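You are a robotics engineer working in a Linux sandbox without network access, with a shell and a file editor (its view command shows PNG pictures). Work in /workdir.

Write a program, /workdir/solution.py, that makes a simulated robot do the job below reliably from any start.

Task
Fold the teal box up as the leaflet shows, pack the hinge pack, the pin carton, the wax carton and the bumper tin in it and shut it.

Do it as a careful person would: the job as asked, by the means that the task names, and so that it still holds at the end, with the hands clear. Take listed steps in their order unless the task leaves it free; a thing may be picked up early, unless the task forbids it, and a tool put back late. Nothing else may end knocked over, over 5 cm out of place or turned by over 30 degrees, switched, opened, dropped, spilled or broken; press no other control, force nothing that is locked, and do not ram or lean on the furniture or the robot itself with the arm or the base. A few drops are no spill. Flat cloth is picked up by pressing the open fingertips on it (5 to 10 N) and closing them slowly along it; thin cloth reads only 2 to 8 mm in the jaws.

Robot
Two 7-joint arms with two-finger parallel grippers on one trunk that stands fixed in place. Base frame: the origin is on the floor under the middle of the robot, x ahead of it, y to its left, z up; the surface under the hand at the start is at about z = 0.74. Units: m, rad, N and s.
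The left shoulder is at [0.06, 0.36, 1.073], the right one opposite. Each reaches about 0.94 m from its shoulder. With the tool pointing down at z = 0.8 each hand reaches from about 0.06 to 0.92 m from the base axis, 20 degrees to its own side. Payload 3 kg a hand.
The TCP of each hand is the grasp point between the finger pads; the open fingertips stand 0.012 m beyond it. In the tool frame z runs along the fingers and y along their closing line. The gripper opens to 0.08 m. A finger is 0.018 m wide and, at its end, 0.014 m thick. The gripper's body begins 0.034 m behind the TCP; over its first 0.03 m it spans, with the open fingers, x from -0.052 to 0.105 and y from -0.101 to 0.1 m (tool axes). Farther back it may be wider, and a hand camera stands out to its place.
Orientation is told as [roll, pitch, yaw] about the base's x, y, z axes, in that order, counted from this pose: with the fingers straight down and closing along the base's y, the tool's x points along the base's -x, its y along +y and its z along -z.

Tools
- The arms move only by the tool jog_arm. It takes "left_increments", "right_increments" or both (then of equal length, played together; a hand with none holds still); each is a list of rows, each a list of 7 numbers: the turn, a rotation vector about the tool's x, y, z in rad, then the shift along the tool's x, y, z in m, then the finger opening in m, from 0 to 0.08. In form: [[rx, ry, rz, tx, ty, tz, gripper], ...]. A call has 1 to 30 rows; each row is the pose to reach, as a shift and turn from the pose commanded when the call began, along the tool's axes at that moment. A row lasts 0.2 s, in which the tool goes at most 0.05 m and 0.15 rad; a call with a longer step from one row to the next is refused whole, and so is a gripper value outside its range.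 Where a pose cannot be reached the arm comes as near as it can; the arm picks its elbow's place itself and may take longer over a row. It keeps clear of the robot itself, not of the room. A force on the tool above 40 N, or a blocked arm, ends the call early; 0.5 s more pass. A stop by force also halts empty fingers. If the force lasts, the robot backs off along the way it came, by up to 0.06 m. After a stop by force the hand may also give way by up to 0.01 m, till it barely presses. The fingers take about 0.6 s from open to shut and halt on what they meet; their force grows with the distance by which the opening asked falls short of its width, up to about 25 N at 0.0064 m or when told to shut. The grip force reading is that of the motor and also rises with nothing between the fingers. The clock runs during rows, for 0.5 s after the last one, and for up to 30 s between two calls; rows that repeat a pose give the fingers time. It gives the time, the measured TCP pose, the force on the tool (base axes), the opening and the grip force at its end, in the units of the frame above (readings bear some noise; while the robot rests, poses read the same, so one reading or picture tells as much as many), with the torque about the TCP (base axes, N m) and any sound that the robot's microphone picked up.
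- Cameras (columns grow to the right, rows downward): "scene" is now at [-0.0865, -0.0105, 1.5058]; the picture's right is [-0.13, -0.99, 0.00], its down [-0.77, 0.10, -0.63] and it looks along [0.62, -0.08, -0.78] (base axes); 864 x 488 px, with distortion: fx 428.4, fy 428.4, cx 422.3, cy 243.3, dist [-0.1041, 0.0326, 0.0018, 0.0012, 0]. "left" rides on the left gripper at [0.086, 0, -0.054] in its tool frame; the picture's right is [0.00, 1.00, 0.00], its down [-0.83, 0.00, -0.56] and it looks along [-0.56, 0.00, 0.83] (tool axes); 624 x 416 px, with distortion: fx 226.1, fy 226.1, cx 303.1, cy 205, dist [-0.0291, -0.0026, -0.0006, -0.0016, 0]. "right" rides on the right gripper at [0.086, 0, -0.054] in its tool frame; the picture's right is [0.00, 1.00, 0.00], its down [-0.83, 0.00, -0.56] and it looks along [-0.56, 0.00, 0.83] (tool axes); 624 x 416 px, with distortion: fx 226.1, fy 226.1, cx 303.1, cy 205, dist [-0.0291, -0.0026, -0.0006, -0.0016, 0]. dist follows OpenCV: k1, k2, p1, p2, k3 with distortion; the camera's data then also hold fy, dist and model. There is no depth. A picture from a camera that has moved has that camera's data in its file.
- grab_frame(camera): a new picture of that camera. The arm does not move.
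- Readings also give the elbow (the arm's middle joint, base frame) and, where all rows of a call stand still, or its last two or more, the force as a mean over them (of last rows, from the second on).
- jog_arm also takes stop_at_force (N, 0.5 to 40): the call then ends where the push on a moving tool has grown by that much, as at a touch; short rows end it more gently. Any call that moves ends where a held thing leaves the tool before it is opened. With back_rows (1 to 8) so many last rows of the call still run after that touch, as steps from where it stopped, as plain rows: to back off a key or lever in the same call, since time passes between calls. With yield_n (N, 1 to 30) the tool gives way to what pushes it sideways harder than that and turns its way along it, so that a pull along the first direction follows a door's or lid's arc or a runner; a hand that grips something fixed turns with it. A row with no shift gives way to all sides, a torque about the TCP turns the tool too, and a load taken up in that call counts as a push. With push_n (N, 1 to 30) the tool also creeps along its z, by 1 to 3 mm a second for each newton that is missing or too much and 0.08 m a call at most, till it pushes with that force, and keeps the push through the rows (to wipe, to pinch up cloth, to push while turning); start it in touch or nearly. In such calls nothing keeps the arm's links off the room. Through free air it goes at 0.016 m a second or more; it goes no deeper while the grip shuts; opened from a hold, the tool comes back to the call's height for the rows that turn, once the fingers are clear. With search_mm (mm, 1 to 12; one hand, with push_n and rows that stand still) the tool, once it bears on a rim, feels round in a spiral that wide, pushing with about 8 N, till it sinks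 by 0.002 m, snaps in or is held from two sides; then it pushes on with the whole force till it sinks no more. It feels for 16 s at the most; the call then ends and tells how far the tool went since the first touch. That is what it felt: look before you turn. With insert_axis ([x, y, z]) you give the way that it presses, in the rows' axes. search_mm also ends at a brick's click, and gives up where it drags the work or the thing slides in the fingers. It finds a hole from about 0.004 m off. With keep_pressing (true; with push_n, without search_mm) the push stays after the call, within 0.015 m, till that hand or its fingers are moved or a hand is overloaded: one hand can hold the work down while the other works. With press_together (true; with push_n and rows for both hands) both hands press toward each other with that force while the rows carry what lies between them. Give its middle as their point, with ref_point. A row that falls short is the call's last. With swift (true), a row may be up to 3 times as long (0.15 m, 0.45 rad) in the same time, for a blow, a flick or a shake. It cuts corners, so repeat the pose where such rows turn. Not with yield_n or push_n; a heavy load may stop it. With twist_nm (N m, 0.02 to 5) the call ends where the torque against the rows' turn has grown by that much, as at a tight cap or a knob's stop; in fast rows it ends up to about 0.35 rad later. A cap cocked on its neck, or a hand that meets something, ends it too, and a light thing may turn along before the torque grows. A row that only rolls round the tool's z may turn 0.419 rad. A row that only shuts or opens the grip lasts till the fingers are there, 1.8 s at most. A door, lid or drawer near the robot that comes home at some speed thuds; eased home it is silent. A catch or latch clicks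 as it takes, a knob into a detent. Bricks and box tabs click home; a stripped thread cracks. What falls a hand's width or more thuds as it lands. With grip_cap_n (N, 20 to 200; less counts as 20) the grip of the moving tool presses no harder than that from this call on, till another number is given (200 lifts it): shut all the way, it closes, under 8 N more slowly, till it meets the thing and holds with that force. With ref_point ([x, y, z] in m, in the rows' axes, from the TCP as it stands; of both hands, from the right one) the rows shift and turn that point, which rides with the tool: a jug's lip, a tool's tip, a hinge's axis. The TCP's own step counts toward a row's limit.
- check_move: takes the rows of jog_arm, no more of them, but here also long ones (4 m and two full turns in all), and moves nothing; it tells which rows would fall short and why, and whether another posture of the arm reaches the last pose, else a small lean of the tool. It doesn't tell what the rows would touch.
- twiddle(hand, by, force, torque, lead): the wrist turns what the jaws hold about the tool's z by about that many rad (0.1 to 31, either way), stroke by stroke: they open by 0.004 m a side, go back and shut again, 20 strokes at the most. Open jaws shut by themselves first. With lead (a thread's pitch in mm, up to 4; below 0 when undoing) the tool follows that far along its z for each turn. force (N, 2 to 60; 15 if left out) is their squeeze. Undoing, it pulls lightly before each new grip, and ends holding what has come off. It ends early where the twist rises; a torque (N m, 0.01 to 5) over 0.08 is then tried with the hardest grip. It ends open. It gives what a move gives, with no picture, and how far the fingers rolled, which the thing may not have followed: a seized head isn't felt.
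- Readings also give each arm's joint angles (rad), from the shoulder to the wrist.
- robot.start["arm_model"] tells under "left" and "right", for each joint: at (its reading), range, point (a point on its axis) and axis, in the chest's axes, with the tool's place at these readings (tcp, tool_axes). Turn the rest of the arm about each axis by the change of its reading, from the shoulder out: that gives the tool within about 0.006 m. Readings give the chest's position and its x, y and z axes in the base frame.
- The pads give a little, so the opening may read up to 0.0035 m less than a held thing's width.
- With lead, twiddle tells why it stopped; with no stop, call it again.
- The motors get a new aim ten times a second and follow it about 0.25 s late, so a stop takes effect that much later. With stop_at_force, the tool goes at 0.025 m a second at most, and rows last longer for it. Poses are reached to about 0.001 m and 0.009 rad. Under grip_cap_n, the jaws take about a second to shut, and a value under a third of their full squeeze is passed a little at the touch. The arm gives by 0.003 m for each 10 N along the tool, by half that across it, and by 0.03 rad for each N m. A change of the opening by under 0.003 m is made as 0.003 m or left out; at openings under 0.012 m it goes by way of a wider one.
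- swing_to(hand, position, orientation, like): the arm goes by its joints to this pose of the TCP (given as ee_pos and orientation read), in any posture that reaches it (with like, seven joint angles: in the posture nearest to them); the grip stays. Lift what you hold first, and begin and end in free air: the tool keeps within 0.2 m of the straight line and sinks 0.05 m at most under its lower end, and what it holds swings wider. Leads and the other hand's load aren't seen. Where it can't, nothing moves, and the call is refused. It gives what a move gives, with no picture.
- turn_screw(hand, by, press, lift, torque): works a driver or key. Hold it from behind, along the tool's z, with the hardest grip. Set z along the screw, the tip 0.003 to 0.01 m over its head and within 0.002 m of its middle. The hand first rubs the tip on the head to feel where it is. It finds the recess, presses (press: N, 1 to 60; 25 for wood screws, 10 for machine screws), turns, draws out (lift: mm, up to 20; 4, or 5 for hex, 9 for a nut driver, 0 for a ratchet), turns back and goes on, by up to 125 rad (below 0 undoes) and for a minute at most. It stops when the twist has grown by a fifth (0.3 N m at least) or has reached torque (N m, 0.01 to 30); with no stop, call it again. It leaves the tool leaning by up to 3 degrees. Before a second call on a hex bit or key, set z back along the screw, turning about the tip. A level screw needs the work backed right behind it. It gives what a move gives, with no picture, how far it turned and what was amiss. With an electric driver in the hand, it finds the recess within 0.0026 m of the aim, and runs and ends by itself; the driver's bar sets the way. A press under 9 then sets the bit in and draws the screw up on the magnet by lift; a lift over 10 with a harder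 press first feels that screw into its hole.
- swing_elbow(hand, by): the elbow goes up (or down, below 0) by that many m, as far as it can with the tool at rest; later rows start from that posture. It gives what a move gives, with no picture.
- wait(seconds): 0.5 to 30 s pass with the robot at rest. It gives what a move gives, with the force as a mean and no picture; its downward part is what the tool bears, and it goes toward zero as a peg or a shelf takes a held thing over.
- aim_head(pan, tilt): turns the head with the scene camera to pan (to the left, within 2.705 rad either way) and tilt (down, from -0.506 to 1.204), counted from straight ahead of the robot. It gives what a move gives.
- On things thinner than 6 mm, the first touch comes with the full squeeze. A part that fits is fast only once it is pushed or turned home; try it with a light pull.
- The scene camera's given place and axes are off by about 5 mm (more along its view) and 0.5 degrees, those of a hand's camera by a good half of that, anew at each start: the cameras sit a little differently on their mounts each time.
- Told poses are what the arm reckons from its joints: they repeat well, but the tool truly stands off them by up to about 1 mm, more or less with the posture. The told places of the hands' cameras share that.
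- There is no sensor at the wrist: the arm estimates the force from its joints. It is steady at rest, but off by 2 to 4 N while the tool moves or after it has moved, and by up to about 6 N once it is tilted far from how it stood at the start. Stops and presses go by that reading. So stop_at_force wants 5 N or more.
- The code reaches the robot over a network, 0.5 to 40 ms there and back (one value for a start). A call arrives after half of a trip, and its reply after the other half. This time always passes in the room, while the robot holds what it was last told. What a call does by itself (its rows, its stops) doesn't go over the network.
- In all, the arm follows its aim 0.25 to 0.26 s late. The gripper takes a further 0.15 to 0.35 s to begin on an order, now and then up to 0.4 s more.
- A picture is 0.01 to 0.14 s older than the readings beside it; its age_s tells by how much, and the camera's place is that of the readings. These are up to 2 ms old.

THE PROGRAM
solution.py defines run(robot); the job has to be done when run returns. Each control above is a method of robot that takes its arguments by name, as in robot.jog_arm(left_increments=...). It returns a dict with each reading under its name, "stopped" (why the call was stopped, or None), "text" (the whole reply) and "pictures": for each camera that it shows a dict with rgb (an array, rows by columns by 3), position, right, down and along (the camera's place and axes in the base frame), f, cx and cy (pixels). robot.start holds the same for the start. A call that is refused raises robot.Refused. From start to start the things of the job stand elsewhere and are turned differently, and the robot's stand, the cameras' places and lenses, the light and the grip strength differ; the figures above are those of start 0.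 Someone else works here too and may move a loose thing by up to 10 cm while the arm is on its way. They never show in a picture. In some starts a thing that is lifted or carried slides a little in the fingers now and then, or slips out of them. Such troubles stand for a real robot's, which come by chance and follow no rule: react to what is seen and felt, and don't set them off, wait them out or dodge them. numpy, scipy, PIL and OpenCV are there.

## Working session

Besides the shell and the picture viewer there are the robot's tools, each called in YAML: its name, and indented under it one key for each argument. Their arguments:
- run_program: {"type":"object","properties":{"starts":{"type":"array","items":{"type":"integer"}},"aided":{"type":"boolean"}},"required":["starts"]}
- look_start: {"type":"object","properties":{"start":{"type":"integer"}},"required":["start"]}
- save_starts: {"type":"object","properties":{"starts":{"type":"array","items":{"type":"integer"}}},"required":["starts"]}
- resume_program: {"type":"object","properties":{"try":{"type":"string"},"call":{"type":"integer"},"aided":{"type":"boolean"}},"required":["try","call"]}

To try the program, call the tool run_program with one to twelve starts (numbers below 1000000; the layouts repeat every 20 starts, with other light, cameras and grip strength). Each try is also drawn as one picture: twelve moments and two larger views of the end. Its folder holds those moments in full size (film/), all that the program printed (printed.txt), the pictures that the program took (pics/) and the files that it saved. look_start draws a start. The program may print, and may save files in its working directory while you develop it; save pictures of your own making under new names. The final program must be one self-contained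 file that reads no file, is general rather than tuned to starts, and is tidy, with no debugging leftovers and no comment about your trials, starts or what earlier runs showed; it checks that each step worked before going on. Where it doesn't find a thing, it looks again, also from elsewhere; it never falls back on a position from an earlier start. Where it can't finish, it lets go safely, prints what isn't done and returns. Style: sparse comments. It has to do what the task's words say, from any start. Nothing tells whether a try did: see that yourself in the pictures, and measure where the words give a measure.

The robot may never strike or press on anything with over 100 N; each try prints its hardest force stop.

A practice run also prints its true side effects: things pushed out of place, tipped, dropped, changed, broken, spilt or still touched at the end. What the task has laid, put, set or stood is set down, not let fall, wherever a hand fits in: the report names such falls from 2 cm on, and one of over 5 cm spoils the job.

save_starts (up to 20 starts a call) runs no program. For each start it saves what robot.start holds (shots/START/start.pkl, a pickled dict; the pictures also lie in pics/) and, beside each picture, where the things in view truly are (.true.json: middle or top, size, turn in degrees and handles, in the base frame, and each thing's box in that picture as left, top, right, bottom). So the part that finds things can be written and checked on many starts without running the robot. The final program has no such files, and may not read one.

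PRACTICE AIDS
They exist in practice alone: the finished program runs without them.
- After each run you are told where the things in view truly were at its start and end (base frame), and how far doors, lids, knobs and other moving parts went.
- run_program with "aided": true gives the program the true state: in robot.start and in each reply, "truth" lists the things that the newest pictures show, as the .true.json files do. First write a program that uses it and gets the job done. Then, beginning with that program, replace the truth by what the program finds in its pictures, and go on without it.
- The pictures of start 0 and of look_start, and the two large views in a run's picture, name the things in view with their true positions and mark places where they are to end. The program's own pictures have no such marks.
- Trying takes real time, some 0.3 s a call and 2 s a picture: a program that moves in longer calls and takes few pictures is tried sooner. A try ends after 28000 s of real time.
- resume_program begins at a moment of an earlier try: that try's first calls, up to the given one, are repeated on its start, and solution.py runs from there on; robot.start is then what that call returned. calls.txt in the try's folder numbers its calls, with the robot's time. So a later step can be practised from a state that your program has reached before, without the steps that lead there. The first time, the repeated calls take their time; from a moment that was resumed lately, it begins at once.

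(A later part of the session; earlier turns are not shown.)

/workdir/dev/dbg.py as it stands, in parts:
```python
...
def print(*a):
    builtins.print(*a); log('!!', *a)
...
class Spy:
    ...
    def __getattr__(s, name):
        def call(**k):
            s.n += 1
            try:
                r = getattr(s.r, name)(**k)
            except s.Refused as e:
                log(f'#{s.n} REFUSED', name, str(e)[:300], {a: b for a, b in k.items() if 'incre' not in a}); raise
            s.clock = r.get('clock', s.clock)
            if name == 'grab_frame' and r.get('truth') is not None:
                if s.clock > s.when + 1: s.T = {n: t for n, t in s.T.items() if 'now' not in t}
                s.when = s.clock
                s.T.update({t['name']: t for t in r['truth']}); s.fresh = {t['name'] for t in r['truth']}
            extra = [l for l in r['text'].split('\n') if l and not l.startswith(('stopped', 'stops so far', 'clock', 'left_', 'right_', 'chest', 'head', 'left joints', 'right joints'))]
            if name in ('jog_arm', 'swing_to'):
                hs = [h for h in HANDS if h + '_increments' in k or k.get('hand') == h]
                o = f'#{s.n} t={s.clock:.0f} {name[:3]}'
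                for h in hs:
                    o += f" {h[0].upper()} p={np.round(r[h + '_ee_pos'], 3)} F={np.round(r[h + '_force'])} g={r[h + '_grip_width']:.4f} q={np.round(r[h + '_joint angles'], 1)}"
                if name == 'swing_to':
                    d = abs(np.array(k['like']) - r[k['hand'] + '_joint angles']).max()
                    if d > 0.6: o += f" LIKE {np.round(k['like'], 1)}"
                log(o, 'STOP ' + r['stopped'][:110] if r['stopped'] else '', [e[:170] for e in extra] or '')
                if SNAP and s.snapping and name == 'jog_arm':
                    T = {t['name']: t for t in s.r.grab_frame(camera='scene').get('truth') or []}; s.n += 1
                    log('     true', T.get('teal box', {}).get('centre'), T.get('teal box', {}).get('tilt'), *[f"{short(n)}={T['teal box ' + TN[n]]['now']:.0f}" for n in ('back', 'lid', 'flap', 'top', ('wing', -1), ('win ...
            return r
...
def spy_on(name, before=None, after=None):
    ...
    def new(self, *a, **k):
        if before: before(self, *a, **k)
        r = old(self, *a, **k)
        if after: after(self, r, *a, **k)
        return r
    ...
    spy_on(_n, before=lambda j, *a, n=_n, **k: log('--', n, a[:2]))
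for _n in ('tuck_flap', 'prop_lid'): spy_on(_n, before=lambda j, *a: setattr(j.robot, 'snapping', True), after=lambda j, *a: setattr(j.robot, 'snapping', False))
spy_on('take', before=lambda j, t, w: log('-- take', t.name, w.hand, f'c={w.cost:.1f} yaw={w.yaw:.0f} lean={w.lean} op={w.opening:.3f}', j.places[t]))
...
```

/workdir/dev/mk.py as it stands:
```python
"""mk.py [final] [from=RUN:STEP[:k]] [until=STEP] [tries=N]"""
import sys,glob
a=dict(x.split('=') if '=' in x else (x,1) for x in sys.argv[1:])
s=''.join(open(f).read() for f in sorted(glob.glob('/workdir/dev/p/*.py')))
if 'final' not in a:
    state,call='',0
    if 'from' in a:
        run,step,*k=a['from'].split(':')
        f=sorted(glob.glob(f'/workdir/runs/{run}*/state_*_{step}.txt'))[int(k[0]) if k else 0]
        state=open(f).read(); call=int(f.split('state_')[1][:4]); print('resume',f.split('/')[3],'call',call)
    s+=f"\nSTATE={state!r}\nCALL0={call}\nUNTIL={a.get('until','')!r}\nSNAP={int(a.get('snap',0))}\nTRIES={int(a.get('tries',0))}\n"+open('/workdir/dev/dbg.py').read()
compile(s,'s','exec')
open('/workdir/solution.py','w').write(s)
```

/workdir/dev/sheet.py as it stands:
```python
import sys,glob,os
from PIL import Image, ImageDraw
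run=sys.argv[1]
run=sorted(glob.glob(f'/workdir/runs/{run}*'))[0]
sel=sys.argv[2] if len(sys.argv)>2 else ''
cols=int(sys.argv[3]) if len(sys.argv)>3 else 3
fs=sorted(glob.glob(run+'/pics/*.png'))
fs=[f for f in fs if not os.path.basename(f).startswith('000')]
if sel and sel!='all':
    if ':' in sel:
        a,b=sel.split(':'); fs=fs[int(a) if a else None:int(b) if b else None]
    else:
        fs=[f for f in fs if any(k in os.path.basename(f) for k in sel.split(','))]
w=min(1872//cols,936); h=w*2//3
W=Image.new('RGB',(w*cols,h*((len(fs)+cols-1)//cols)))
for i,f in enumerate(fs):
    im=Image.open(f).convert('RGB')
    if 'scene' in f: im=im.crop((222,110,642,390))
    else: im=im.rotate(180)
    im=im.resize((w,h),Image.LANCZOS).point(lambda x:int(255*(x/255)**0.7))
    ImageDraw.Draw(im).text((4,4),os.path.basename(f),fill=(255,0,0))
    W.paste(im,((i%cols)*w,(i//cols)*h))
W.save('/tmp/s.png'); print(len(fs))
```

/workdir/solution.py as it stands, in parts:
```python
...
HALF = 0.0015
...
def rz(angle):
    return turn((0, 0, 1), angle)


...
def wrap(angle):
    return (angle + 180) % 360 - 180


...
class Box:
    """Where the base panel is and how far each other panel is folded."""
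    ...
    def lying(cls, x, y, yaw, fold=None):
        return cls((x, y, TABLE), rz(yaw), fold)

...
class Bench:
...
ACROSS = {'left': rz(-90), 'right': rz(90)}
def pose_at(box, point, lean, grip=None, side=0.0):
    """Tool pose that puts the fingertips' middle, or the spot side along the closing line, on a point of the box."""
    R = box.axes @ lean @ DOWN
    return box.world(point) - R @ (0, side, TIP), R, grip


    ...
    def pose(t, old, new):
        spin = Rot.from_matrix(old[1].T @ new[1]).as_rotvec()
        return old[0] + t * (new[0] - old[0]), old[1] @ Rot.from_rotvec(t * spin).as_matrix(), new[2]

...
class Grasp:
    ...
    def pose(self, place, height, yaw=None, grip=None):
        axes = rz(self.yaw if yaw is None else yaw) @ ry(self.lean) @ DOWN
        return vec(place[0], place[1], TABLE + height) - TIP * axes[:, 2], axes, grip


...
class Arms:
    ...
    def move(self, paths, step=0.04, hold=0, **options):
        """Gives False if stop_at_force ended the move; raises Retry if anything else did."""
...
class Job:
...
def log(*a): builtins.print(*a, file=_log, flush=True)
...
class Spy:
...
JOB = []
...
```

```bash
cd /workdir; grep -vE "   see " runs/062_start2/log.txt | grep -E "^==|^!!|^--|^####" | sed -n '1,/roll_front at call 279/p' | cut -c1-200;  sed -n '/roll_front at call 241/,/^!!/p' runs/062_start2/log.txt | sed -E 's/ q=\[[^]]*\]//g'| cut -c1-200
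```

```text
######## survey at call 0 t=0 cpu 0
== survey #6 est [ 0.5141 -0.1495  0.74  ] yaw -33.6 found 0.77 err [-1. -0. -0.] dyaw 0.4 tilt 0
######## fold_sides at call 6 t=8 cpu 1
-- slide_blank ()
== locate #7 est [ 0.5141 -0.1496  0.74  ] yaw -33.6 found 0.83 err [-1. -1. -0.] dyaw 0.4 tilt 0
-- take hinge pack right c=0.0 yaw=52 lean=0 op=0.068 [ 0.755  -0.0043 52.    ]
-- put hinge pack right yaw=90 [ 0.796 -0.148 90.   ] 0.045 0
== locate #26 est [ 0.5141 -0.1493  0.74  ] yaw -33.6 found 0.89 err [-1. -0. -0.] dyaw 0.4 tilt 0
-- take wax carton right c=0.1 yaw=165 lean=0 op=0.050 [  0.6385   0.1354 165.    ]
-- put wax carton right yaw=90 [ 0.712 -0.232 90.   ] 0.045 0
== locate #45 est [ 0.5142 -0.1494  0.74  ] yaw -33.6 found 0.95 err [-1. -0. -0.] dyaw 0.4 tilt 0
-- take pin carton right c=0.1 yaw=168 lean=0 op=0.060 [  0.7013  -0.1167 168.    ]
-- put pin carton right yaw=90 [ 0.796 -0.256 90.   ] 0.045 0
== locate #64 est [ 0.5142 -0.1495  0.74  ] yaw -33.6 found 0.99 err [-1. -0. -0.] dyaw 0.4 tilt 0
== locate #79 est [ 0.4673 -0.1993  0.74  ] yaw -10.5 found 1.00 err [ 0. -1. -1.] dyaw 0.5 tilt 0
== locate #93 est [ 0.4583 -0.2083  0.74  ] yaw -5.1 found 0.99 err [ 0. -0. -1.] dyaw -0.1 tilt 0
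== locate #107 est [ 0.4555 -0.2099  0.74  ] yaw -2.8 found 0.99 err [-0. -1. -1.] dyaw 0.2 tilt 0
== calibrate #123 est [ 0.4555 -0.2089  0.74  ] yaw -3.1 found 0.94 err [-1.  0. -0.] dyaw -0.1 tilt 0
!! Trouble in the step "fold the sides up": the box is not seen as it should be
-- let_go ()
######## fold_sides at call 133 t=218 cpu 3
-- slide_blank ()
== locate #134 est [ 0.4555 -0.2089  0.74  ] yaw -3.1 found 1.00 err [-0.  0. -0.] dyaw -0.1 tilt 0
== locate #140 est [ 0.4554 -0.2088  0.74  ] yaw -3.1 found 0.46 err [-1.  0. -0.] dyaw -0.1 tilt 0
-- fold_aloft (('side', -1), 0.04)
== hold #149 est [ 0.468 -0.227  0.983] yaw -0.1 found 0.94 err [-2. -0.  0.] dyaw -0.1 tilt 19 front=-9/-8 top=-10/-11 inner=-10/-11
-- fold_aloft (('side', 1), 0.04)
== hold #161 est [ 0.4682 -0.229   0.9779] yaw -0.1 found 0.94 err [-2. -0. -1.] dyaw -0.1 tilt 22 front=-11/-9 top=-10/-12 inner=-10/-12 back=-3/-2 s-=68/70
== hold #173 est [ 0.4691 -0.2284  0.9779] yaw -0.5 found 0.93 err [-2.  0.  0.] dyaw -0.5 tilt 22 front=-11/-9 top=-10/-12 inner=-10/-12 back=-3/-2 s-=68/70 s+=72/70
== locate #183 est [ 0.4541 -0.2091  0.74  ] yaw 0.2 found 0.89 err [-1. -0. -1.] dyaw 0.2 tilt 0 s-=69/70 s+=71/70
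######## fold_ears at call 183 t=315 cpu 4
-- press (0.19,)
-- crease_side (-1, 143)
-- crease_side (1, 143)
-- fold_ear (-1, -1)
-- fold_ear (1, -1)
-- press (0.318,)
-- fold_ear (-1, 1)
-- fold_ear (1, 1)
== locate #241 est [ 0.4568 -0.2088  0.74  ] yaw 0.4 found 0.85 err [-0.  0. -0.] dyaw -0.6 tilt 0 s-=80/81 e--=81/80 e-+=89/88 s+=81/80 e+-=81/80 e++=89/88
######## roll_front at call 241 t=495 cpu 5
!! Trouble in the step "roll the front wall in": the right jaws read 0.0204 m instead of 0.0094 m
-- let_go ()
######## roll_front at call 279 t=572 cpu 5
######## roll_front at call 241 t=495 cpu 5
#242 t=496 jog R p=[ 0.454 -0.229  1.061] F=[-0.  3. -4.] g=0.0799  
#243 t=498 swi R p=[ 0.488 -0.451  1.07 ] F=[ 1. -1. -4.] g=0.0799  
#244 t=500 jog R p=[ 0.489 -0.451  0.945] F=[-3.  1. -2.] g=0.0400  
#245 t=503 jog R p=[ 0.488 -0.452  0.845] F=[-3.  2. -3.] g=0.0400  
#246 t=505 swi L p=[ 0.506 -0.089  1.07 ] F=[-0. -0.  0.] g=0.0799  
#247 t=507 jog L p=[ 0.506 -0.088  0.952] F=[ 1. -0.  0.] g=0.0400  
#248 t=509 jog L p=[ 0.553 -0.154  0.77 ] F=[1. 0. 3.] g=0.0400  
#249 t=511 jog L p=[ 0.553 -0.154  0.77 ] F=[ 2. -0.  3.] g=0.0030  
#250 t=512 jog L p=[ 0.553 -0.154  0.77 ] F=[-1.  2. 10.] g=0.0030  
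#251 t=516 jog R p=[ 0.488 -0.391  0.694] F=[-3.  0. -1.] g=0.0400  
#252 t=519 jog R p=[ 0.488 -0.329  0.811] F=[-1. -0. -2.] g=0.0396  
#253 t=521 jog R p=[ 0.487 -0.301  0.805] F=[-3. -5.  4.] g=0.0396  
#254 t=524 jog R p=[ 0.488 -0.294  0.802] F=[-2. -5.  2.] g=0.0396  
#255 t=526 jog R p=[ 0.488 -0.29   0.798] F=[-1. -4.  5.] g=0.0400  
#256 t=529 jog R p=[ 0.488 -0.289  0.794] F=[-2. -1.  2.] g=0.0400  
#257 t=532 jog R p=[ 0.488 -0.288  0.79 ] F=[-2. -2.  1.] g=0.0400  
#258 t=535 jog R p=[ 0.488 -0.288  0.786] F=[ 0. -1.  2.] g=0.0403  
#259 t=536 jog R p=[ 0.488 -0.288  0.784] F=[-1.  2.  2.] g=0.0403  
#260 t=538 jog L p=[ 0.554 -0.154  0.77 ] F=[ 3. -1.  1.] g=0.0400  
#261 t=541 jog L p=[0.505 0.091 1.002] F=[ 1. -0.  1.] g=0.0400  
#262 t=543 jog R p=[ 0.487 -0.278  0.782] F=[-2.  2.  4.] g=0.0400  
#263 t=546 jog R p=[ 0.488 -0.276  0.765] F=[1. 1. 1.] g=0.0400  
#264 t=547 jog R p=[ 0.487 -0.28   0.764] F=[ 0.  0. -2.] g=0.0311  
#265 t=549 jog R p=[ 0.487 -0.284  0.765] F=[-1.  0. -0.] g=0.0248 STOP stopped in row 3 (right hand): the held thing left the tool; the commanded pose is now the measured one 
#266 t=550 jog R p=[ 0.487 -0.284  0.764] F=[0. 0. 1.] g=0.0244  
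#267 t=551 jog R p=[ 0.488 -0.287  0.765] F=[ 0. -1.  1.] g=0.0237  
#268 t=552 jog R p=[ 0.487 -0.289  0.765] F=[2. 1. 2.] g=0.0218  
#269 t=554 jog R p=[ 0.488 -0.291  0.765] F=[1. 1. 2.] g=0.0204  
!! Trouble in the step "roll the front wall in": the right jaws read 0.0204 m instead of 0.0094 m
```

```bash
cd /workdir; ls runs/062_start2/pics | grep png | tr '\n' ' '; ls runs/062_start2/film; sed -n '/roll_front at call 170/,/^######## fold_lid/p' runs/062_start3/log.txt | sed -E 's/ q=\[[^]]*\]//g'| cut -c1-150 | sed -n '12,34p'; sed -n '/roll_front at call 279/,/^!!/p' runs/062_start2/log.txt | grep == | cut -c1-250; python dev/sheet.py 062_start2 -9: 3
```

```text
000_left.png 000_right.png 000_scene.png 007_scene.png 008_scene.png 009_scene.png 013_right.png 015_right.png 032_scene.png 033_scene.png 037_right.png 039_right.png 056_scene.png 057_scene.png 061_right.png 063_right.png 080_scene.png 081_scene.png 099_scene.png 100_scene.png 116_scene.png 117_scene.png 132_scene.png 133_scene.png 134_scene.png 137_left.png 139_left.png 145_right.png 147_right.png 154_scene.png 155_right.png 161_scene.png 162_scene.png 166_scene.png 167_right.png 176_scene.png 177_left.png 189_scene.png 190_left.png 202_scene.png 203_left.png 213_scene.png 214_right.png 278_scene.png 279_right.png 322_scene.png 323_right.png 352_scene.png 353_right.png 382_scene.png 383_right.png 00_0s.png
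01_32s.png
02_67s.png
03_115s.png
04_151s.png
05_209s.png
06_259s.png
07_314s.png
08_377s.png
09_521s.png
10_630s.png
11_730s.png
#181 t=400 jog R p=[ 0.51  -0.33   0.812] F=[-2. -3. -2.] g=0.0395  
#182 t=402 jog R p=[ 0.51  -0.302  0.805] F=[-3. -7.  2.] g=0.0393  
#183 t=405 jog R p=[ 0.511 -0.295  0.803] F=[-2. -6.  4.] g=0.0394  
#184 t=408 jog R p=[ 0.51  -0.291  0.799] F=[-2. -6.  5.] g=0.0396  
#185 t=410 jog R p=[ 0.511 -0.29   0.795] F=[-3. -4.  3.] g=0.0397  
#186 t=413 jog R p=[ 0.511 -0.289  0.79 ] F=[ 0. -3.  2.] g=0.0397  
#187 t=416 jog R p=[ 0.511 -0.288  0.786] F=[-1. -1.  3.] g=0.0398  
#188 t=417 jog R p=[ 0.511 -0.288  0.785] F=[-1. -0.  5.] g=0.0399  
#189 t=419 jog L p=[ 0.578 -0.154  0.769] F=[-0. -1.  1.] g=0.0398  
#190 t=421 jog L p=[0.529 0.092 1.001] F=[-2. -2. -1.] g=0.0398  
#191 t=424 jog R p=[ 0.511 -0.279  0.783] F=[-1.  1.  4.] g=0.0398  
#192 t=426 jog R p=[ 0.511 -0.277  0.767] F=[-0.  0.  6.] g=0.0402  
#193 t=427 jog R p=[ 0.51  -0.28   0.765] F=[-1.  2.  3.] g=0.0306  
#194 t=428 jog R p=[ 0.51  -0.283  0.765] F=[-1.  3.  3.] g=0.0249  
#195 t=430 jog R p=[ 0.51  -0.287  0.766] F=[-2.  2.  2.] g=0.0222  
#196 t=432 jog R p=[ 0.51  -0.29   0.765] F=[-2.  1.  4.] g=0.0169  
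#197 t=434 jog R p=[ 0.51  -0.291  0.766] F=[-2.  2.  6.] g=0.0092  
#198 t=436 jog R p=[ 0.51  -0.292  0.766] F=[-1.  2. -1.] g=0.0122  
#199 t=437 jog R p=[ 0.51  -0.291  0.759] F=[-5. -1. 14.] g=0.0124  ['heard: click, click']
#200 t=439 jog R p=[ 0.511 -0.291  0.759] F=[-5. -0. 14.] g=0.0093  
#201 t=440 jog R p=[ 0.511 -0.291  0.759] F=[-2. -0. -0.] g=0.0123  
#202 t=442 jog R p=[ 0.51  -0.292  0.76 ] F=[-1.  0. -1.] g=0.0303  
#203 t=443 jog R p=[ 0.51  -0.292  0.852] F=[-1.  1. -2.] g=0.0303  
== locate #283 est [ 0.4551 -0.2002  0.74  ] yaw 0.9 found 0.67 err [ 0.  1. -0.] dyaw -0.1 tilt 0 front=19/52 top=0/58 inner=0/46 s-=80/81 e--=81/80 e-+=89/87 s+=81/80 e+-=81/80 e++=89/87
9
```

View /tmp/s.png

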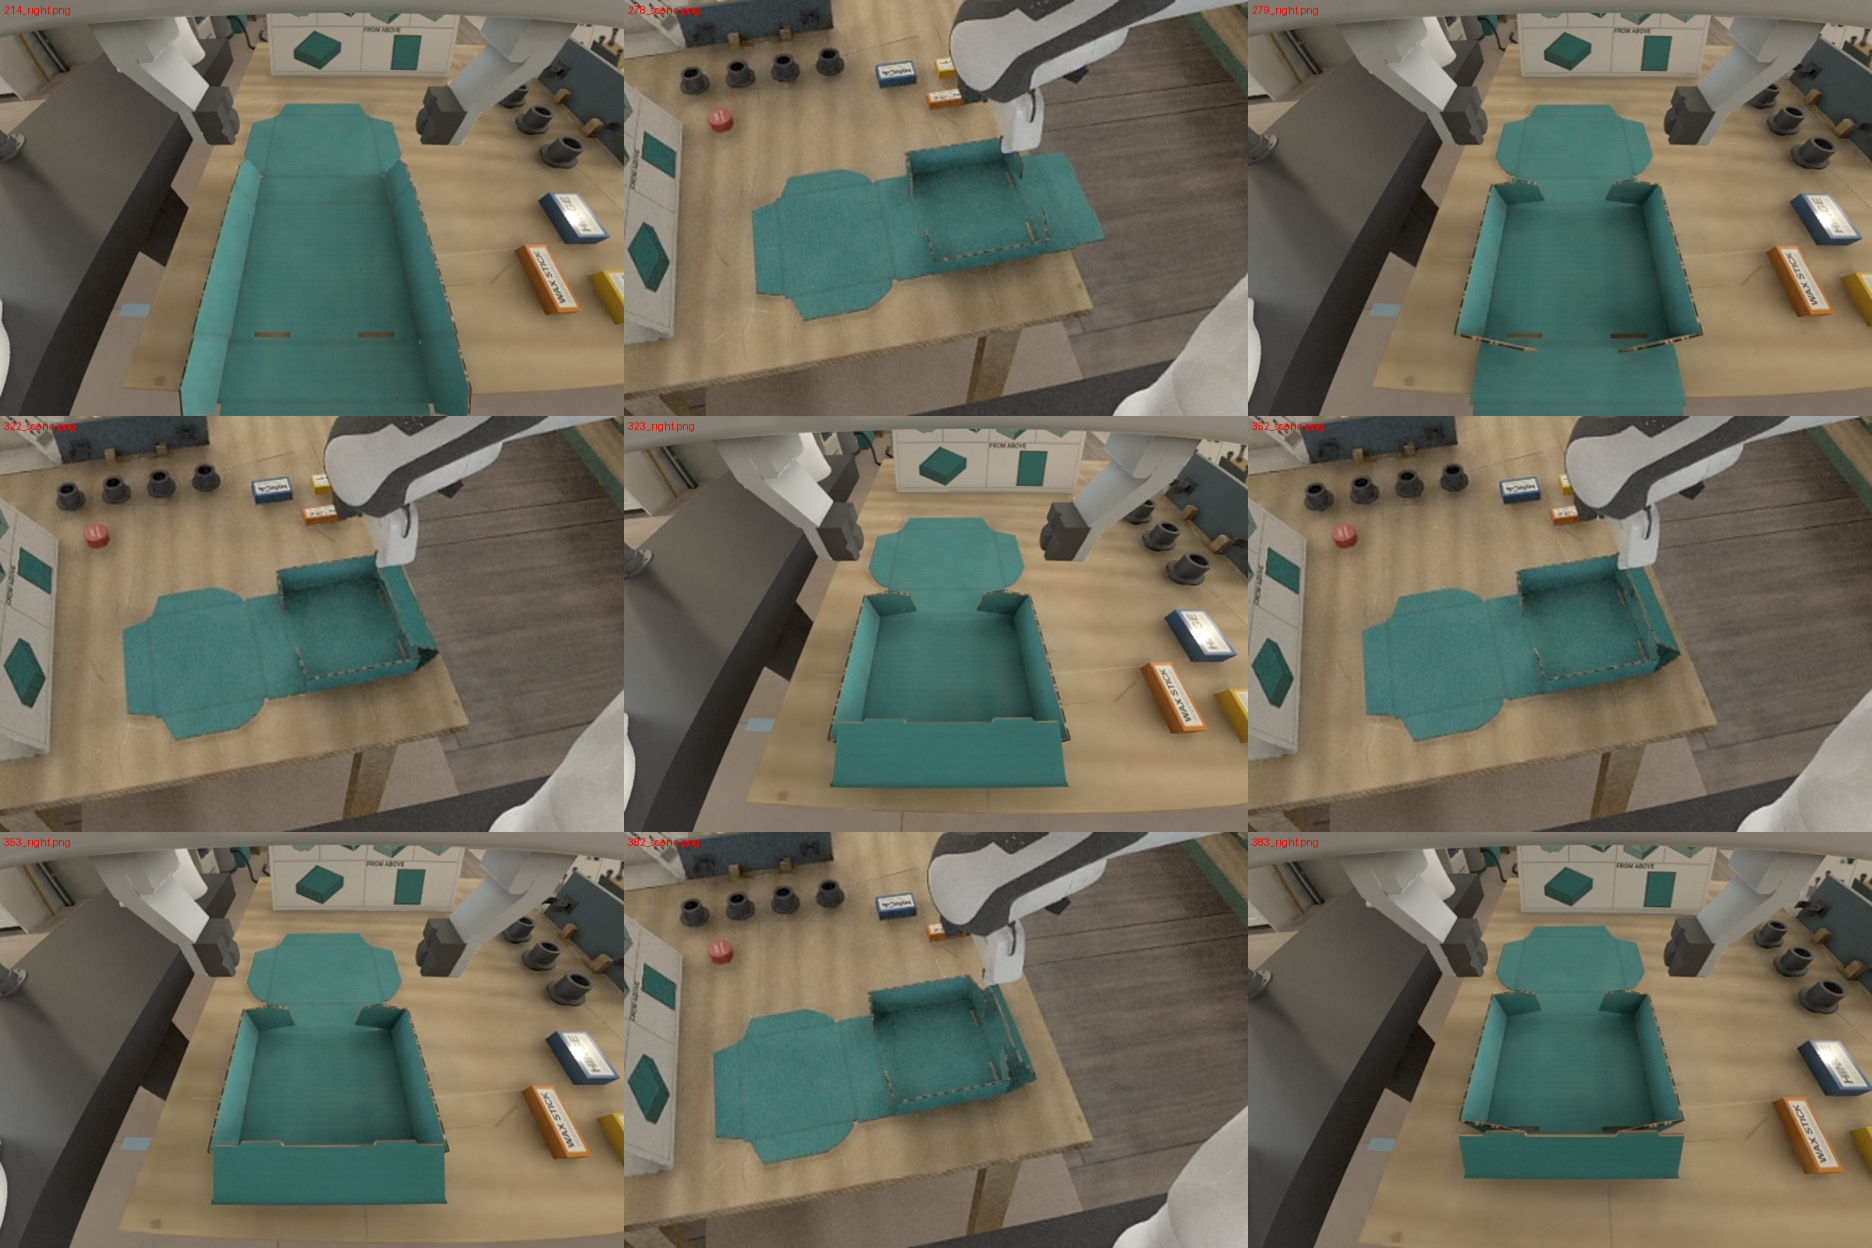

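```bash
cd /workdir; python - <<'EOF'
p='dev/dbg.py'; s=open(p).read()
s=s.replace("for n in ('back', 'lid', 'flap', 'top', ('wing', -1), ('wing', 1)) if","for n in s.snapping if")
s=s.replace("for _n in ('tuck_flap', 'prop_lid'): spy_on(_n, before=lambda j, *a: setattr(j.robot, 'snapping', True)","for _n, _w in {'tuck_flap': ('back', 'lid', 'flap'), 'prop_lid': ('back', 'lid', 'flap'), 'roll_front': ('front', 'top', 'inner', ('side', -1), ('side', 1), ('ear', -1, -1), ('ear', 1, -1))}.items(): spy_on(_n, before=lambda j, *a, w=_w: setattr(j.robot, 'snapping', w)")
s=s.replace("g={r[h + '_grip_width']:.4f} q=","g={r[h + '_grip_width']:.4f}/{r[h + '_finger_force']:.0f} q=")
open(p,'w').write(s)
EOF
python dev/mk.py from=062_start2:roll_front until=roll_front tries=1 snap=1
```

```text
resume 062_start2 call 241
```

resume_program:
  try: "062_start2"
  call: 241
  aided: true

```text
start 2: the program ran to its end; ended at 571 s after 72 calls; force stops 0; side effects: none; picture: runs/063_start2/film.png
truly, at the start (base frame, m): teal box middle [0.515, -0.149, 0.742], turned -34.0 degrees; hinge pack middle [0.75, -0.004, 0.753], turned 51.0 degrees; teal box inside top [0.516, -0.147, 0.743], turned -34.0 degrees; pin carton middle [0.7, -0.116, 0.753], turned -9.0 degrees; wax carton middle [0.638, 0.136, 0.752], turned 163.0 degrees; bumper tin middle [0.739, 0.179, 0.75], turned 10.0 degrees; leaflet middle [0.54, 0.344, 0.873], turned 0.0 degrees; teal box left lid wing middle [0.544, 0.096, 0.741], turned to 0.0 degrees (shut 90.0, open 0.0); teal box lid middle [0.635, 0.032, 0.741], turned to -0.0 degrees (shut 90.0, open 0.0); teal box lid flap middle [0.691, 0.117, 0.741], turned to 0.0 degrees (shut 90.0, open 0.0); teal box left back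 ear middle [0.475, 0.01, 0.741], turned to 0.0 degrees (shut 90.0, open 0.0); teal box back wall middle [0.576, -0.056, 0.742], turned to -0.0 degrees (shut 90.0, open 0.0); teal box right front ear middle [0.553, -0.309, 0.741], turned to 0.0 degrees (shut 90.0, open 0.0); teal box right side middle [0.616, -0.216, 0.741], turned to -0.0 degrees (shut 90.0, open 0.0); teal box right lid wing middle [0.729, -0.027, 0.741], turned to -0.0 degrees (shut 90.0, open 0.0); teal box left side middle [0.414, -0.082, 0.741], turned to -0.0 degrees (shut 90.0, open 0.0)
truly, at the end (base frame, m): teal box middle [0.454, -0.207, 0.742], turned 0.0 degrees; hinge pack middle [0.796, -0.15, 0.75], turned 90.0 degrees; teal box inside top [0.454, -0.206, 0.743], turned 0.0 degrees; pin carton middle [0.797, -0.257, 0.75], turned -90.0 degrees; wax carton middle [0.713, -0.233, 0.749], turned 91.0 degrees; bumper tin middle [0.739, 0.179, 0.75], turned 10.0 degrees; leaflet middle [0.54, 0.344, 0.873], turned 0.0 degrees; teal box wall top middle [0.454, -0.323, 0.783], turned to 57.6 degrees (shut 90.0, open 0.0); teal box inner wall middle [0.454, -0.3, 0.797], turned to 45.6 degrees (shut 90.0, open 0.0); teal box left front ear middle [0.382, -0.296, 0.77], turned to 80.2 degrees (shut 90.0, open 0.0); teal box front wall middle [0.454, -0.309, 0.761], turned to 52.0 degrees (shut 90.0, open 0.0); teal box right front ear middle [0.526, -0.295, 0.77], turned to 80.0 degrees (shut 90.0, open 0.0); teal box lid flap middle [0.451, 0.111, 0.742], turned to 0.1 degrees (shut 90.0, open 0.0); teal box left side middle [0.353, -0.208, 0.766], turned to 80.7 degrees (shut 90.0, open 0.0)
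truly, parts that move: teal box left lid wing turns from 90 (shut) to 0 (open) degrees: 0 at the start, 0 to 0 on the way, 0 at the end; teal box lid turns from 90 (shut) to 0 (open) degrees: -0 at the start, -1.1 to 0.4 on the way, -0 at the end; teal box lid flap turns from 90 (shut) to 0 (open) degrees: 0 at the start, 0 to 0.1 on the way, 0.1 at the end; teal box left back ear turns from 90 (shut) to 0 (open) degrees: 0 at the start, -1.8 to 148.5 on the way, 87.4 at the end; teal box back wall turns from 90 (shut) to 0 (open) degrees: -0 at the start, -2.3 to 2.6 on the way, -0 at the end; teal box right front ear turns from 90 (shut) to 0 (open) degrees: 0 at the start, -1.1 to 135.1 on the way, 80 at the end; teal box right side turns from 90 (shut) to 0 (open) degrees: -0 at the start, -0 to 135.2 on the way, 80.4 at the end; teal box right lid wing turns from 90 (shut) to 0 (open) degrees: -0 at the start, -0 to 0.1 on the way, 0.1 at the end
Trouble in the step "roll the front wall in": the right jaws read 0.0196 m instead of 0.0094 m
Not done: roll the front wall in
```

```bash
cd /workdir; cat runs/063*/log.txt | sed -E 's/ q=\[[^]]*\]//g' | cut -c1-150 | sed -n '14,66p'; ls runs/063*/pics | grep png | tr '\n' ' '
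```

```text
#254 t=511 jog L p=[ 0.552 -0.154  0.77 ] F=[ 2. -0.  1.] g=0.0030/26  
     true [0.455, -0.208, 0.742] 0 front=0 top=-0 inner=-0 s+=90 e+-=80
#256 t=512 jog L p=[ 0.553 -0.154  0.77 ] F=[-0.  2.  8.] g=0.0030/26  
     true [0.455, -0.209, 0.741] 0 front=0 top=-0 inner=-0 s+=90 e+-=80
#258 t=516 jog R p=[ 0.488 -0.391  0.694] F=[-4.  0. -0.] g=0.0400/0  
     true [0.456, -0.209, 0.741] 0 front=0 top=-0 inner=-0 s+=90 e--=80 e+-=80
#260 t=519 jog R p=[ 0.487 -0.33   0.811] F=[-1. -0. -4.] g=0.0396/0  
     true [0.456, -0.208, 0.742] 0 front=86 top=6 inner=5 s+=90 e--=88 e+-=89
#262 t=521 jog R p=[ 0.487 -0.301  0.806] F=[-1. -3.  2.] g=0.0400/0  
     true [0.456, -0.208, 0.741] 0 front=91 top=41 inner=14 s-=79 s+=90 e--=97 e+-=92
#264 t=524 jog R p=[ 0.487 -0.294  0.803] F=[-2. -5.  1.] g=0.0396/0  
     true [0.456, -0.207, 0.741] 0 front=91 top=56 inner=10 s-=82 s+=90 e--=101 e+-=99
#266 t=527 jog R p=[ 0.488 -0.291  0.799] F=[-1. -4.  5.] g=0.0396/0  
     true [0.456, -0.207, 0.741] 0 front=91 top=67 inner=10 s-=84 s+=90 e--=102 e+-=92
#268 t=529 jog R p=[ 0.488 -0.29   0.794] F=[-2. -3.  4.] g=0.0400/0  
     true [0.456, -0.207, 0.741] 0 front=91 top=76 inner=9 s-=86 s+=90 e--=104 e+-=90
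#270 t=532 jog R p=[ 0.488 -0.288  0.79 ] F=[-2. -1.  1.] g=0.0400/0  
     true [0.456, -0.207, 0.741] 0 front=90 top=86 inner=8 s-=89 s+=90 e--=98 e+-=90
#272 t=535 jog R p=[ 0.487 -0.288  0.786] F=[-0.  0.  3.] g=0.0403/0  
     true [0.456, -0.207, 0.741] 0 front=90 top=94 inner=8 s-=90 s+=90 e--=94 e+-=91
#274 t=536 jog R p=[ 0.487 -0.288  0.785] F=[-2.  0.  4.] g=0.0403/1  
     true [0.456, -0.207, 0.741] 0 front=91 top=96 inner=10 s-=90 s+=90 e--=94 e+-=91
#276 t=538 jog L p=[ 0.554 -0.154  0.769] F=[ 1. -1.  1.] g=0.0400/0  
     true [0.456, -0.207, 0.741] 0 front=91 top=96 inner=10 s-=90 s+=90 e--=93 e+-=91
#278 t=540 jog L p=[0.504 0.092 1.001] F=[ 0. -1. -0.] g=0.0400/0  
     true [0.456, -0.207, 0.741] 0 front=90 top=97 inner=9 s-=90 s+=90 e--=90 e+-=90
#280 t=543 jog R p=[ 0.487 -0.278  0.782] F=[0. 2. 2.] g=0.0403/1  
     true [0.456, -0.208, 0.741] 0 front=90 top=98 inner=27 s-=90 s+=90 e--=90 e+-=90
#282 t=546 jog R p=[ 0.488 -0.276  0.765] F=[-0.  0.  2.] g=0.0403/1  
     true [0.455, -0.208, 0.741] 0 front=90 top=97 inner=43 s-=90 s+=90 e--=90 e+-=90
#284 t=547 jog R p=[ 0.487 -0.281  0.764] F=[-2. -1.  1.] g=0.0318/4  
     true [0.453, -0.209, 0.741] 0 front=90 top=98 inner=51 s-=90 s+=90 e--=90 e+-=90
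#286 t=548 jog R p=[ 0.487 -0.284  0.764] F=[-1.  1. -1.] g=0.0252/9 STOP stopped in row 3 (right hand): the held thing left the tool; the commanded p
     true [0.454, -0.208, 0.742] 0 front=90 top=97 inner=60 s-=90 s+=90 e--=90 e+-=90
#288 t=549 jog R p=[ 0.487 -0.284  0.764] F=[-1.  0. -1.] g=0.0248/8  
     true [0.454, -0.208, 0.742] 0 front=90 top=97 inner=60 s-=90 s+=90 e--=90 e+-=90
#290 t=550 jog R p=[ 0.487 -0.287  0.765] F=[-0. -1.  0.] g=0.0233/16  
     true [0.454, -0.21, 0.742] 0 front=89 top=96 inner=64 s-=90 s+=90 e--=90 e+-=90
#292 t=552 jog R p=[ 0.487 -0.29   0.765] F=[2. 0. 1.] g=0.0215/21  
     true [0.454, -0.211, 0.742] 0 front=89 top=90 inner=72 s-=89 s+=89 e--=90 e+-=90
#294 t=553 jog R p=[ 0.488 -0.292  0.766] F=[0. 0. 2.] g=0.0196/23  
     true [0.454, -0.213, 0.742] 0 front=89 top=83 inner=81 s-=89 s+=89 e--=90 e+-=90
!! Trouble in the step "roll the front wall in": the right jaws read 0.0196 m instead of 0.0094 m
-- let_go ()
#296 t=555 jog L p=[0.504 0.091 1.002] F=[ 0. -0.  1.] g=0.0540/0  
     true [0.454, -0.213, 0.742] 0 front=89 top=82 inner=83 s-=89 s+=89 e--=90 e+-=90
#298 t=556 jog L p=[0.504 0.091 1.073] F=[ 1.  0. -0.] g=0.0540/0  
     true [0.454, -0.212, 0.742] 0 front=90 top=81 inner=84 s-=89 s+=89 e--=90 e+-=90
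#300 t=558 jog R p=[ 0.487 -0.291  0.765] F=[-2.  1. -0.] g=0.0333/0  
     true [0.454, -0.218, 0.742] 0 front=88 top=81 inner=69 s-=88 s+=88 e--=89 e+-=89
#302 t=560 jog R p=[ 0.487 -0.292  0.834] F=[-0.  2. -0.] g=0.0337/2  
     true [0.454, -0.224, 0.783] 10 front=86 top=74 inner=62 s-=88 s+=88 e--=89 e+-=89
#304 t=561 jog L p=[0.504 0.091 1.12 ] F=[ 2. -1. -1.] g=0.0540/0  
286_right.png 288_scene.png 291_scene.png 293_scene.png 296_scene.png 298_scene.png 300_scene.png 302_scene.png 304_scene.png 306_scene.png 308_scene.png 310_scene.png 312_scene.png 314_scene.png 316_scene.png 318_scene.png 320_scene.png 322_scene.png 324_scene.png 326_scene.png 328_scene.png 330_scene.png 332_scene.png 334_scene.png 336_scene.png 338_scene.png 340_scene.png 342_scene.png 344_scene.png 346_scene.png 348_scene.png 350_scene.png 353_scene.png 355_scene.png 358_scene.png 
```

```bash
cd /workdir; grep -vE "   see " runs/062_start15/log.txt | sed -n '/^#5[6-9] /,/^#125 /p' | grep -E "==|jog L.* R " | cut -c1-250; cat /tmp/t6.py | head -40; python - <<'EOF'
from PIL import Image
import glob
fs=sorted(glob.glob('/workdir/runs/062_start15/film/*.png'))
print(fs)
W=Image.new('RGB',(1728,976))
for i,f in enumerate(fs[2:6]): W.paste(Image.open(f).convert('RGB').resize((864,488)).point(lambda x:int(255*(x/255)**0.7)),((i%2)*864,(i//2)*488))
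W.save('/tmp/s.png')
EOF
```

```text
== locate #64 est [ 0.4451 -0.2759  0.74  ] yaw -19.6 found 0.99 err [-2. -1. -0.] dyaw 0.4 tilt 0
#70 t=101 jog L p=[ 0.519 -0.069  0.764] F=[-0.  0.  0.] g=0.0800 q=[ 0.7  0.7  0.   1.9 -0.1  0.5 -1.1] R p=[ 0.425 -0.333  0.764] F=[ 1.  2. -1.] g=0.0798 q=[ 0.2  0.3 -0.1  2.8  0.2  0.1 -1.3]  
#71 t=103 jog L p=[ 0.52  -0.069  0.755] F=[-1. -0.  4.] g=0.0800 q=[ 0.7  0.7  0.1  1.9 -0.1  0.5 -1.1] R p=[ 0.425 -0.332  0.755] F=[-1.  1.  4.] g=0.0798 q=[ 0.2  0.3 -0.   2.8  0.2  0.  -1.3]  
#72 t=105 jog L p=[ 0.487 -0.102  0.755] F=[-1. -2.  2.] g=0.0800 q=[ 0.8  0.7  0.   1.9 -0.   0.5 -0.9] R p=[ 0.439 -0.378  0.755] F=[ 1.  1. -1.] g=0.0797 q=[-0.   0.4 -0.   2.7  0.1  0.1 -1.5] STOP stopped in row 10 (right hand): the force on the 
== locate #83 est [ 0.4436 -0.3068  0.74  ] yaw -14.6 found 0.97 err [-1. -2. -0.] dyaw 0.4 tilt 0
#89 t=130 jog L p=[ 0.499 -0.094  0.764] F=[ 0. -1. -0.] g=0.0800 q=[ 0.8  0.7  0.   1.9 -0.1  0.6 -1. ] R p=[ 0.429 -0.365  0.764] F=[ 0.  0. -0.] g=0.0798 q=[ 0.   0.3 -0.   2.8  0.1  0.1 -1.4]  
#90 t=131 jog L p=[ 0.499 -0.094  0.755] F=[-1.  1.  5.] g=0.0798 q=[ 0.8  0.7  0.   1.9 -0.1  0.5 -1. ] R p=[ 0.428 -0.365  0.755] F=[0. 1. 4.] g=0.0796 q=[ 0.   0.3 -0.   2.8  0.1  0.  -1.4]  
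#91 t=133 jog L p=[ 0.475 -0.119  0.755] F=[-1.  1.  2.] g=0.0800 q=[ 0.8  0.8  0.   1.8 -0.   0.5 -0.8] R p=[ 0.444 -0.398  0.755] F=[1. 0. 1.] g=0.0798 q=[-0.1  0.4 -0.   2.7  0.   0.1 -1.6] STOP stopped in row 9 (right hand): the force on the tool
== locate #102 est [ 0.4437 -0.3284  0.74  ] yaw -11.0 found 0.92 err [-1. -1. -0.] dyaw 0.0 tilt 0
#108 t=158 jog L p=[ 0.486 -0.112  0.764] F=[-1.  0.  3.] g=0.0800 q=[ 0.8  0.7  0.   1.8 -0.   0.6 -0.9] R p=[ 0.432 -0.388  0.764] F=[1. 1. 0.] g=0.0798 q=[ 0.   0.3 -0.   2.8  0.2  0.1 -1.6]  
#109 t=160 jog L p=[ 0.486 -0.113  0.755] F=[-1.  1.  6.] g=0.0800 q=[ 0.8  0.8  0.   1.8 -0.   0.6 -0.9] R p=[ 0.432 -0.387  0.755] F=[-1.  2.  4.] g=0.0800 q=[-0.   0.3 -0.   2.7  0.2  0.  -1.6]  
#110 t=163 jog L p=[ 0.449 -0.148  0.755] F=[2. 3. 6.] g=0.0798 q=[ 0.9  0.8  0.   1.8  0.   0.6 -0.6] R p=[ 0.459 -0.428  0.755] F=[-0.  2.  6.] g=0.0796 q=[-0.2  0.4 -0.   2.7  0.   0.1 -1.8]  
#111 t=164 jog L p=[ 0.449 -0.149  0.782] F=[-1.  0.  0.] g=0.0800 q=[ 0.9  0.7  0.   1.8 -0.   0.6 -0.6] R p=[ 0.46  -0.428  0.782] F=[-0.  1. -2.] g=0.0798 q=[-0.1  0.3 -0.   2.7  0.   0.2 -1.8]  
== locate #116 est [ 0.4464 -0.3576  0.74  ] yaw -4.7 found 0.90 err [-1. -2. -0.] dyaw 0.3 tilt 0
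exec(open('/workdir/dev/t.py').read())
class Stop(Exception): pass
class FR:
    Refused=KeyError
    def __init__(s,k):
        s.start=pickle.load(open(f'/workdir/shots/{k}/start.pkl','rb'))
ims=[]
for k in range(20):
    t0=time.process_time()
    r=FR(k); job=Job(r)
    T=things(k)
    view=View('scene',r.start['pictures']['scene'])
    rough=search_box(view,{}); job.box=fit_box([view],rough)
    earlier=[View(c,r.start['pictures'][c]) for c in HANDS]
    job.box=fit_box([view]+earlier,job.box,fixes=job.fixes)
    job.bench=b=Bench(view,job.box)
    for v in earlier+[view]: job.spot_things(v)
    plan=[]
    job.search_things=lambda:None
    job.arms.park=lambda *a:None
    job.locate=lambda *a,**k:0
    job.take=lambda thing,way:plan.append([thing.name,way.hand,'c%.1f'%way.cost,round(way.yaw),way.lean,round(way.opening,3),job.places[thing].round(3)])
    def put(thing,way,goal,h,f):
        plan[-1]+= [goal.round(3),round(way.yaw),h]; job.places[thing]=vec(*goal[:2],way.yaw)
    job.put=put
    job.arms.move=lambda *a,**k:True
    job.arms.check_grip=lambda *a:None
    job.let_go=lambda:None
    before=dict(job.places)
    try: job.clear_space()
    except Retry as e: print('FAIL',e)
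    print(k,'near %.3f right %.3f left %.3f'%(b.near,b.right,b.left),'box',job.box.origin[:2].round(3),round(job.box.yaw),'fold',b.fold_place.origin[:2].round(3),'tray',b.tray_place.origin[:2].round(3),len(before),'t %.1f'%(time.process_time()-t0))
    for p in plan: print('    ',*p)
    tray=b.tray_place.folded(OPEN)
    keep=dict(job.places); job.box=tray; plan.clear(); job.look=lambda c:None; job.check_tray=lambda v:job.packed.add([t for t in THINGS if t.name==plan[-1][0]][0])
    f0=Thing.find; Thing.find=lambda *a:(None,0); t0=time.process_time()
    try: job.pack()
    except Retry as e: print('FAIL',e)
    Thing.find=f0
    print('     pack: t %.1f'%(time.process_time()-t0),'; '.join('%s %s %s y%d l%d h%.3f'%(p[0][:3],p[1][0],p[2],p[3],p[4],p[-1]) for p in plan)); job.places=keep
['/workdir/runs/062_start15/film/00_0s.png', '/workdir/runs/062_start15/film/01_19s.png', '/workdir/runs/062_start15/film/02_53s.png', '/workdir/runs/062_start15/film/03_79s.png', '/workdir/runs/062_start15/film/04_103s.png', '/workdir/runs/062_start15/film/05_149s.png', '/workdir/runs/062_start15/film/06_173s.png', '/workdir/runs/062_start15/film/07_245s.png', '/workdir/runs/062_start15/film/08_290s.png', '/workdir/runs/062_start15/film/09_329s.png', '/workdir/runs/062_start15/film/10_385s.png', '/workdir/runs/062_start15/film/11_428s.png']
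```

View /tmp/s.png

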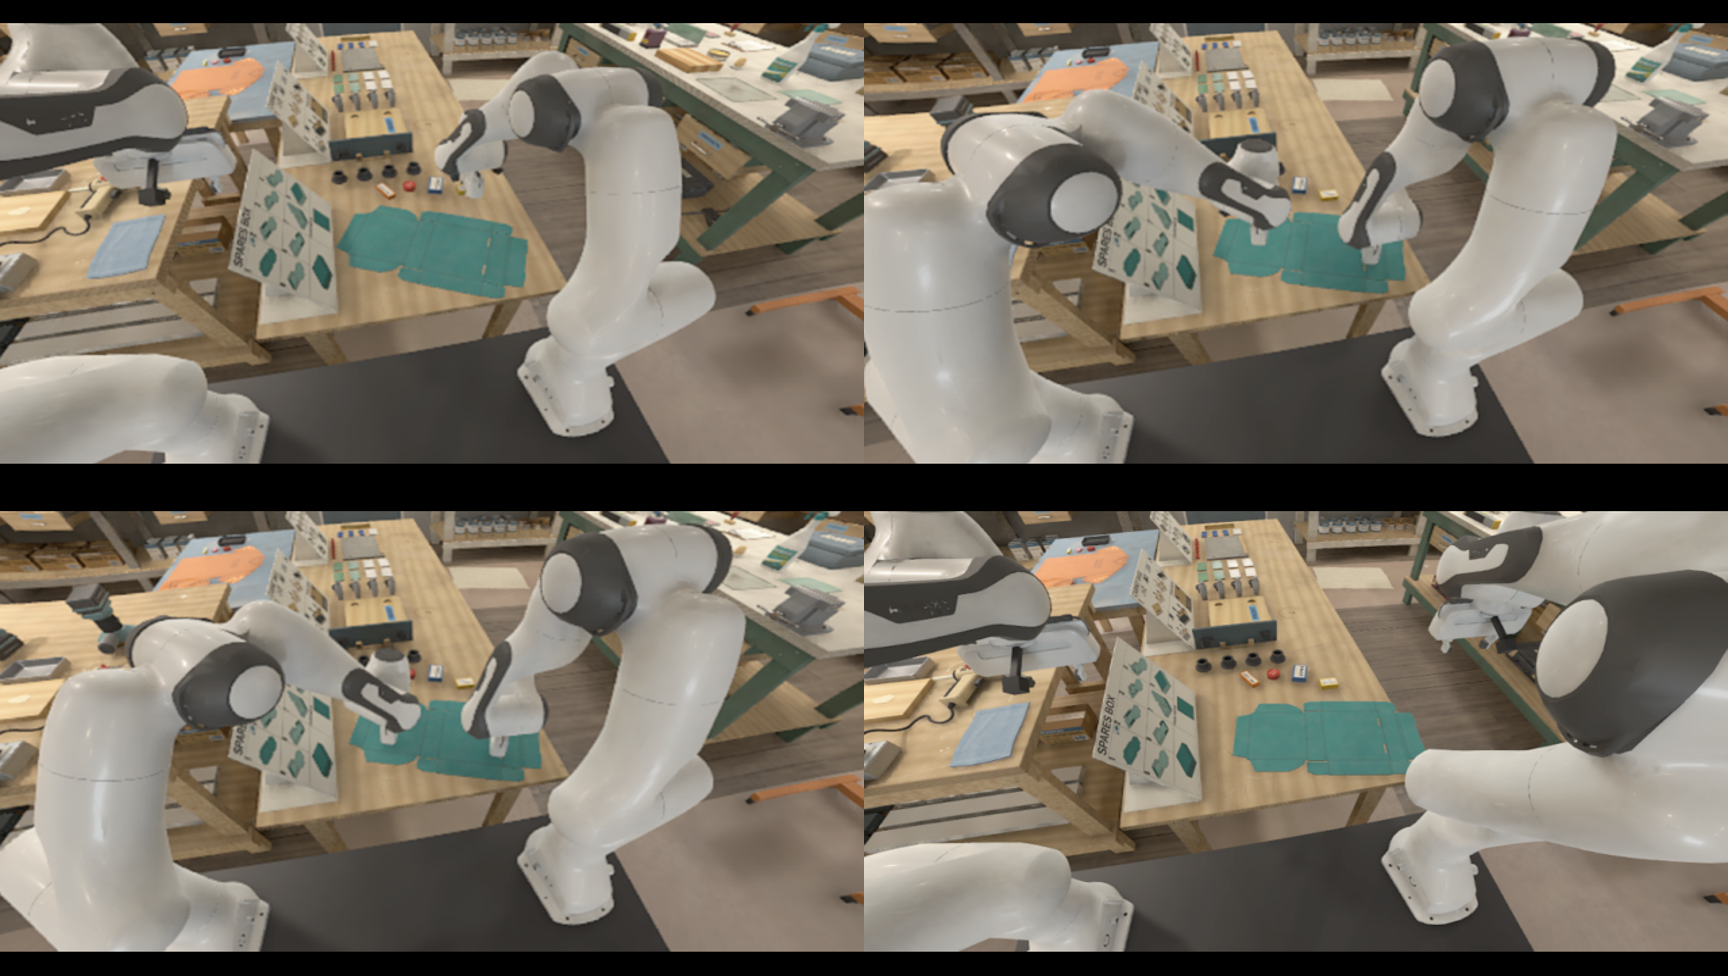

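```bash
cd /workdir; python dev/mk.py from=062_start15:fold_sides; cat >> solution.py <<'EOF'

def run(robot):
    job = Job(Spy(robot)); JOB[:] = [job]
    box = Box.lying(0.4478, -0.2361, -25.5)
    goal = Box.lying(0.455, -0.362, 0)
    shift, spin = goal.origin - box.origin, wrap(goal.yaw - box.yaw)
    path = [Box(box.origin + t * shift, rz(box.yaw + t * spin)) for t in np.linspace(0, 1.2, 13)]
    spots = {'left': 0.22, 'right': -0.06}
    for hand, v in spots.items():
        job.arms.aim[hand] = pose_at(box, (0, v, HALF), ACROSS[hand])[:2]
        log(job.arms.aim[hand][0], job.arms.pose(hand)[0])
    for b in path[1:]:
        try:
            job.arms.move({hand: [pose_at(b, (0, v, HALF), ACROSS[hand], 0.08)] for hand, v in spots.items()}, step=0.008)
        except Retry as e:
            log(e); break
        r = job.arms.reply
        log('   ', r['right_orientation'], r['right_ft_torque'], r['right_elbow'], job.arms.aim['right'][0])
        T = {t['name']: t for t in robot.grab_frame(camera='scene')['truth']}
        log('    ', b.origin, round(b.yaw), T.get('teal box', {}).get('centre'), T.get('teal box', {}).get('yaw'))
EOF
```

```text
resume 062_start15 call 6
```

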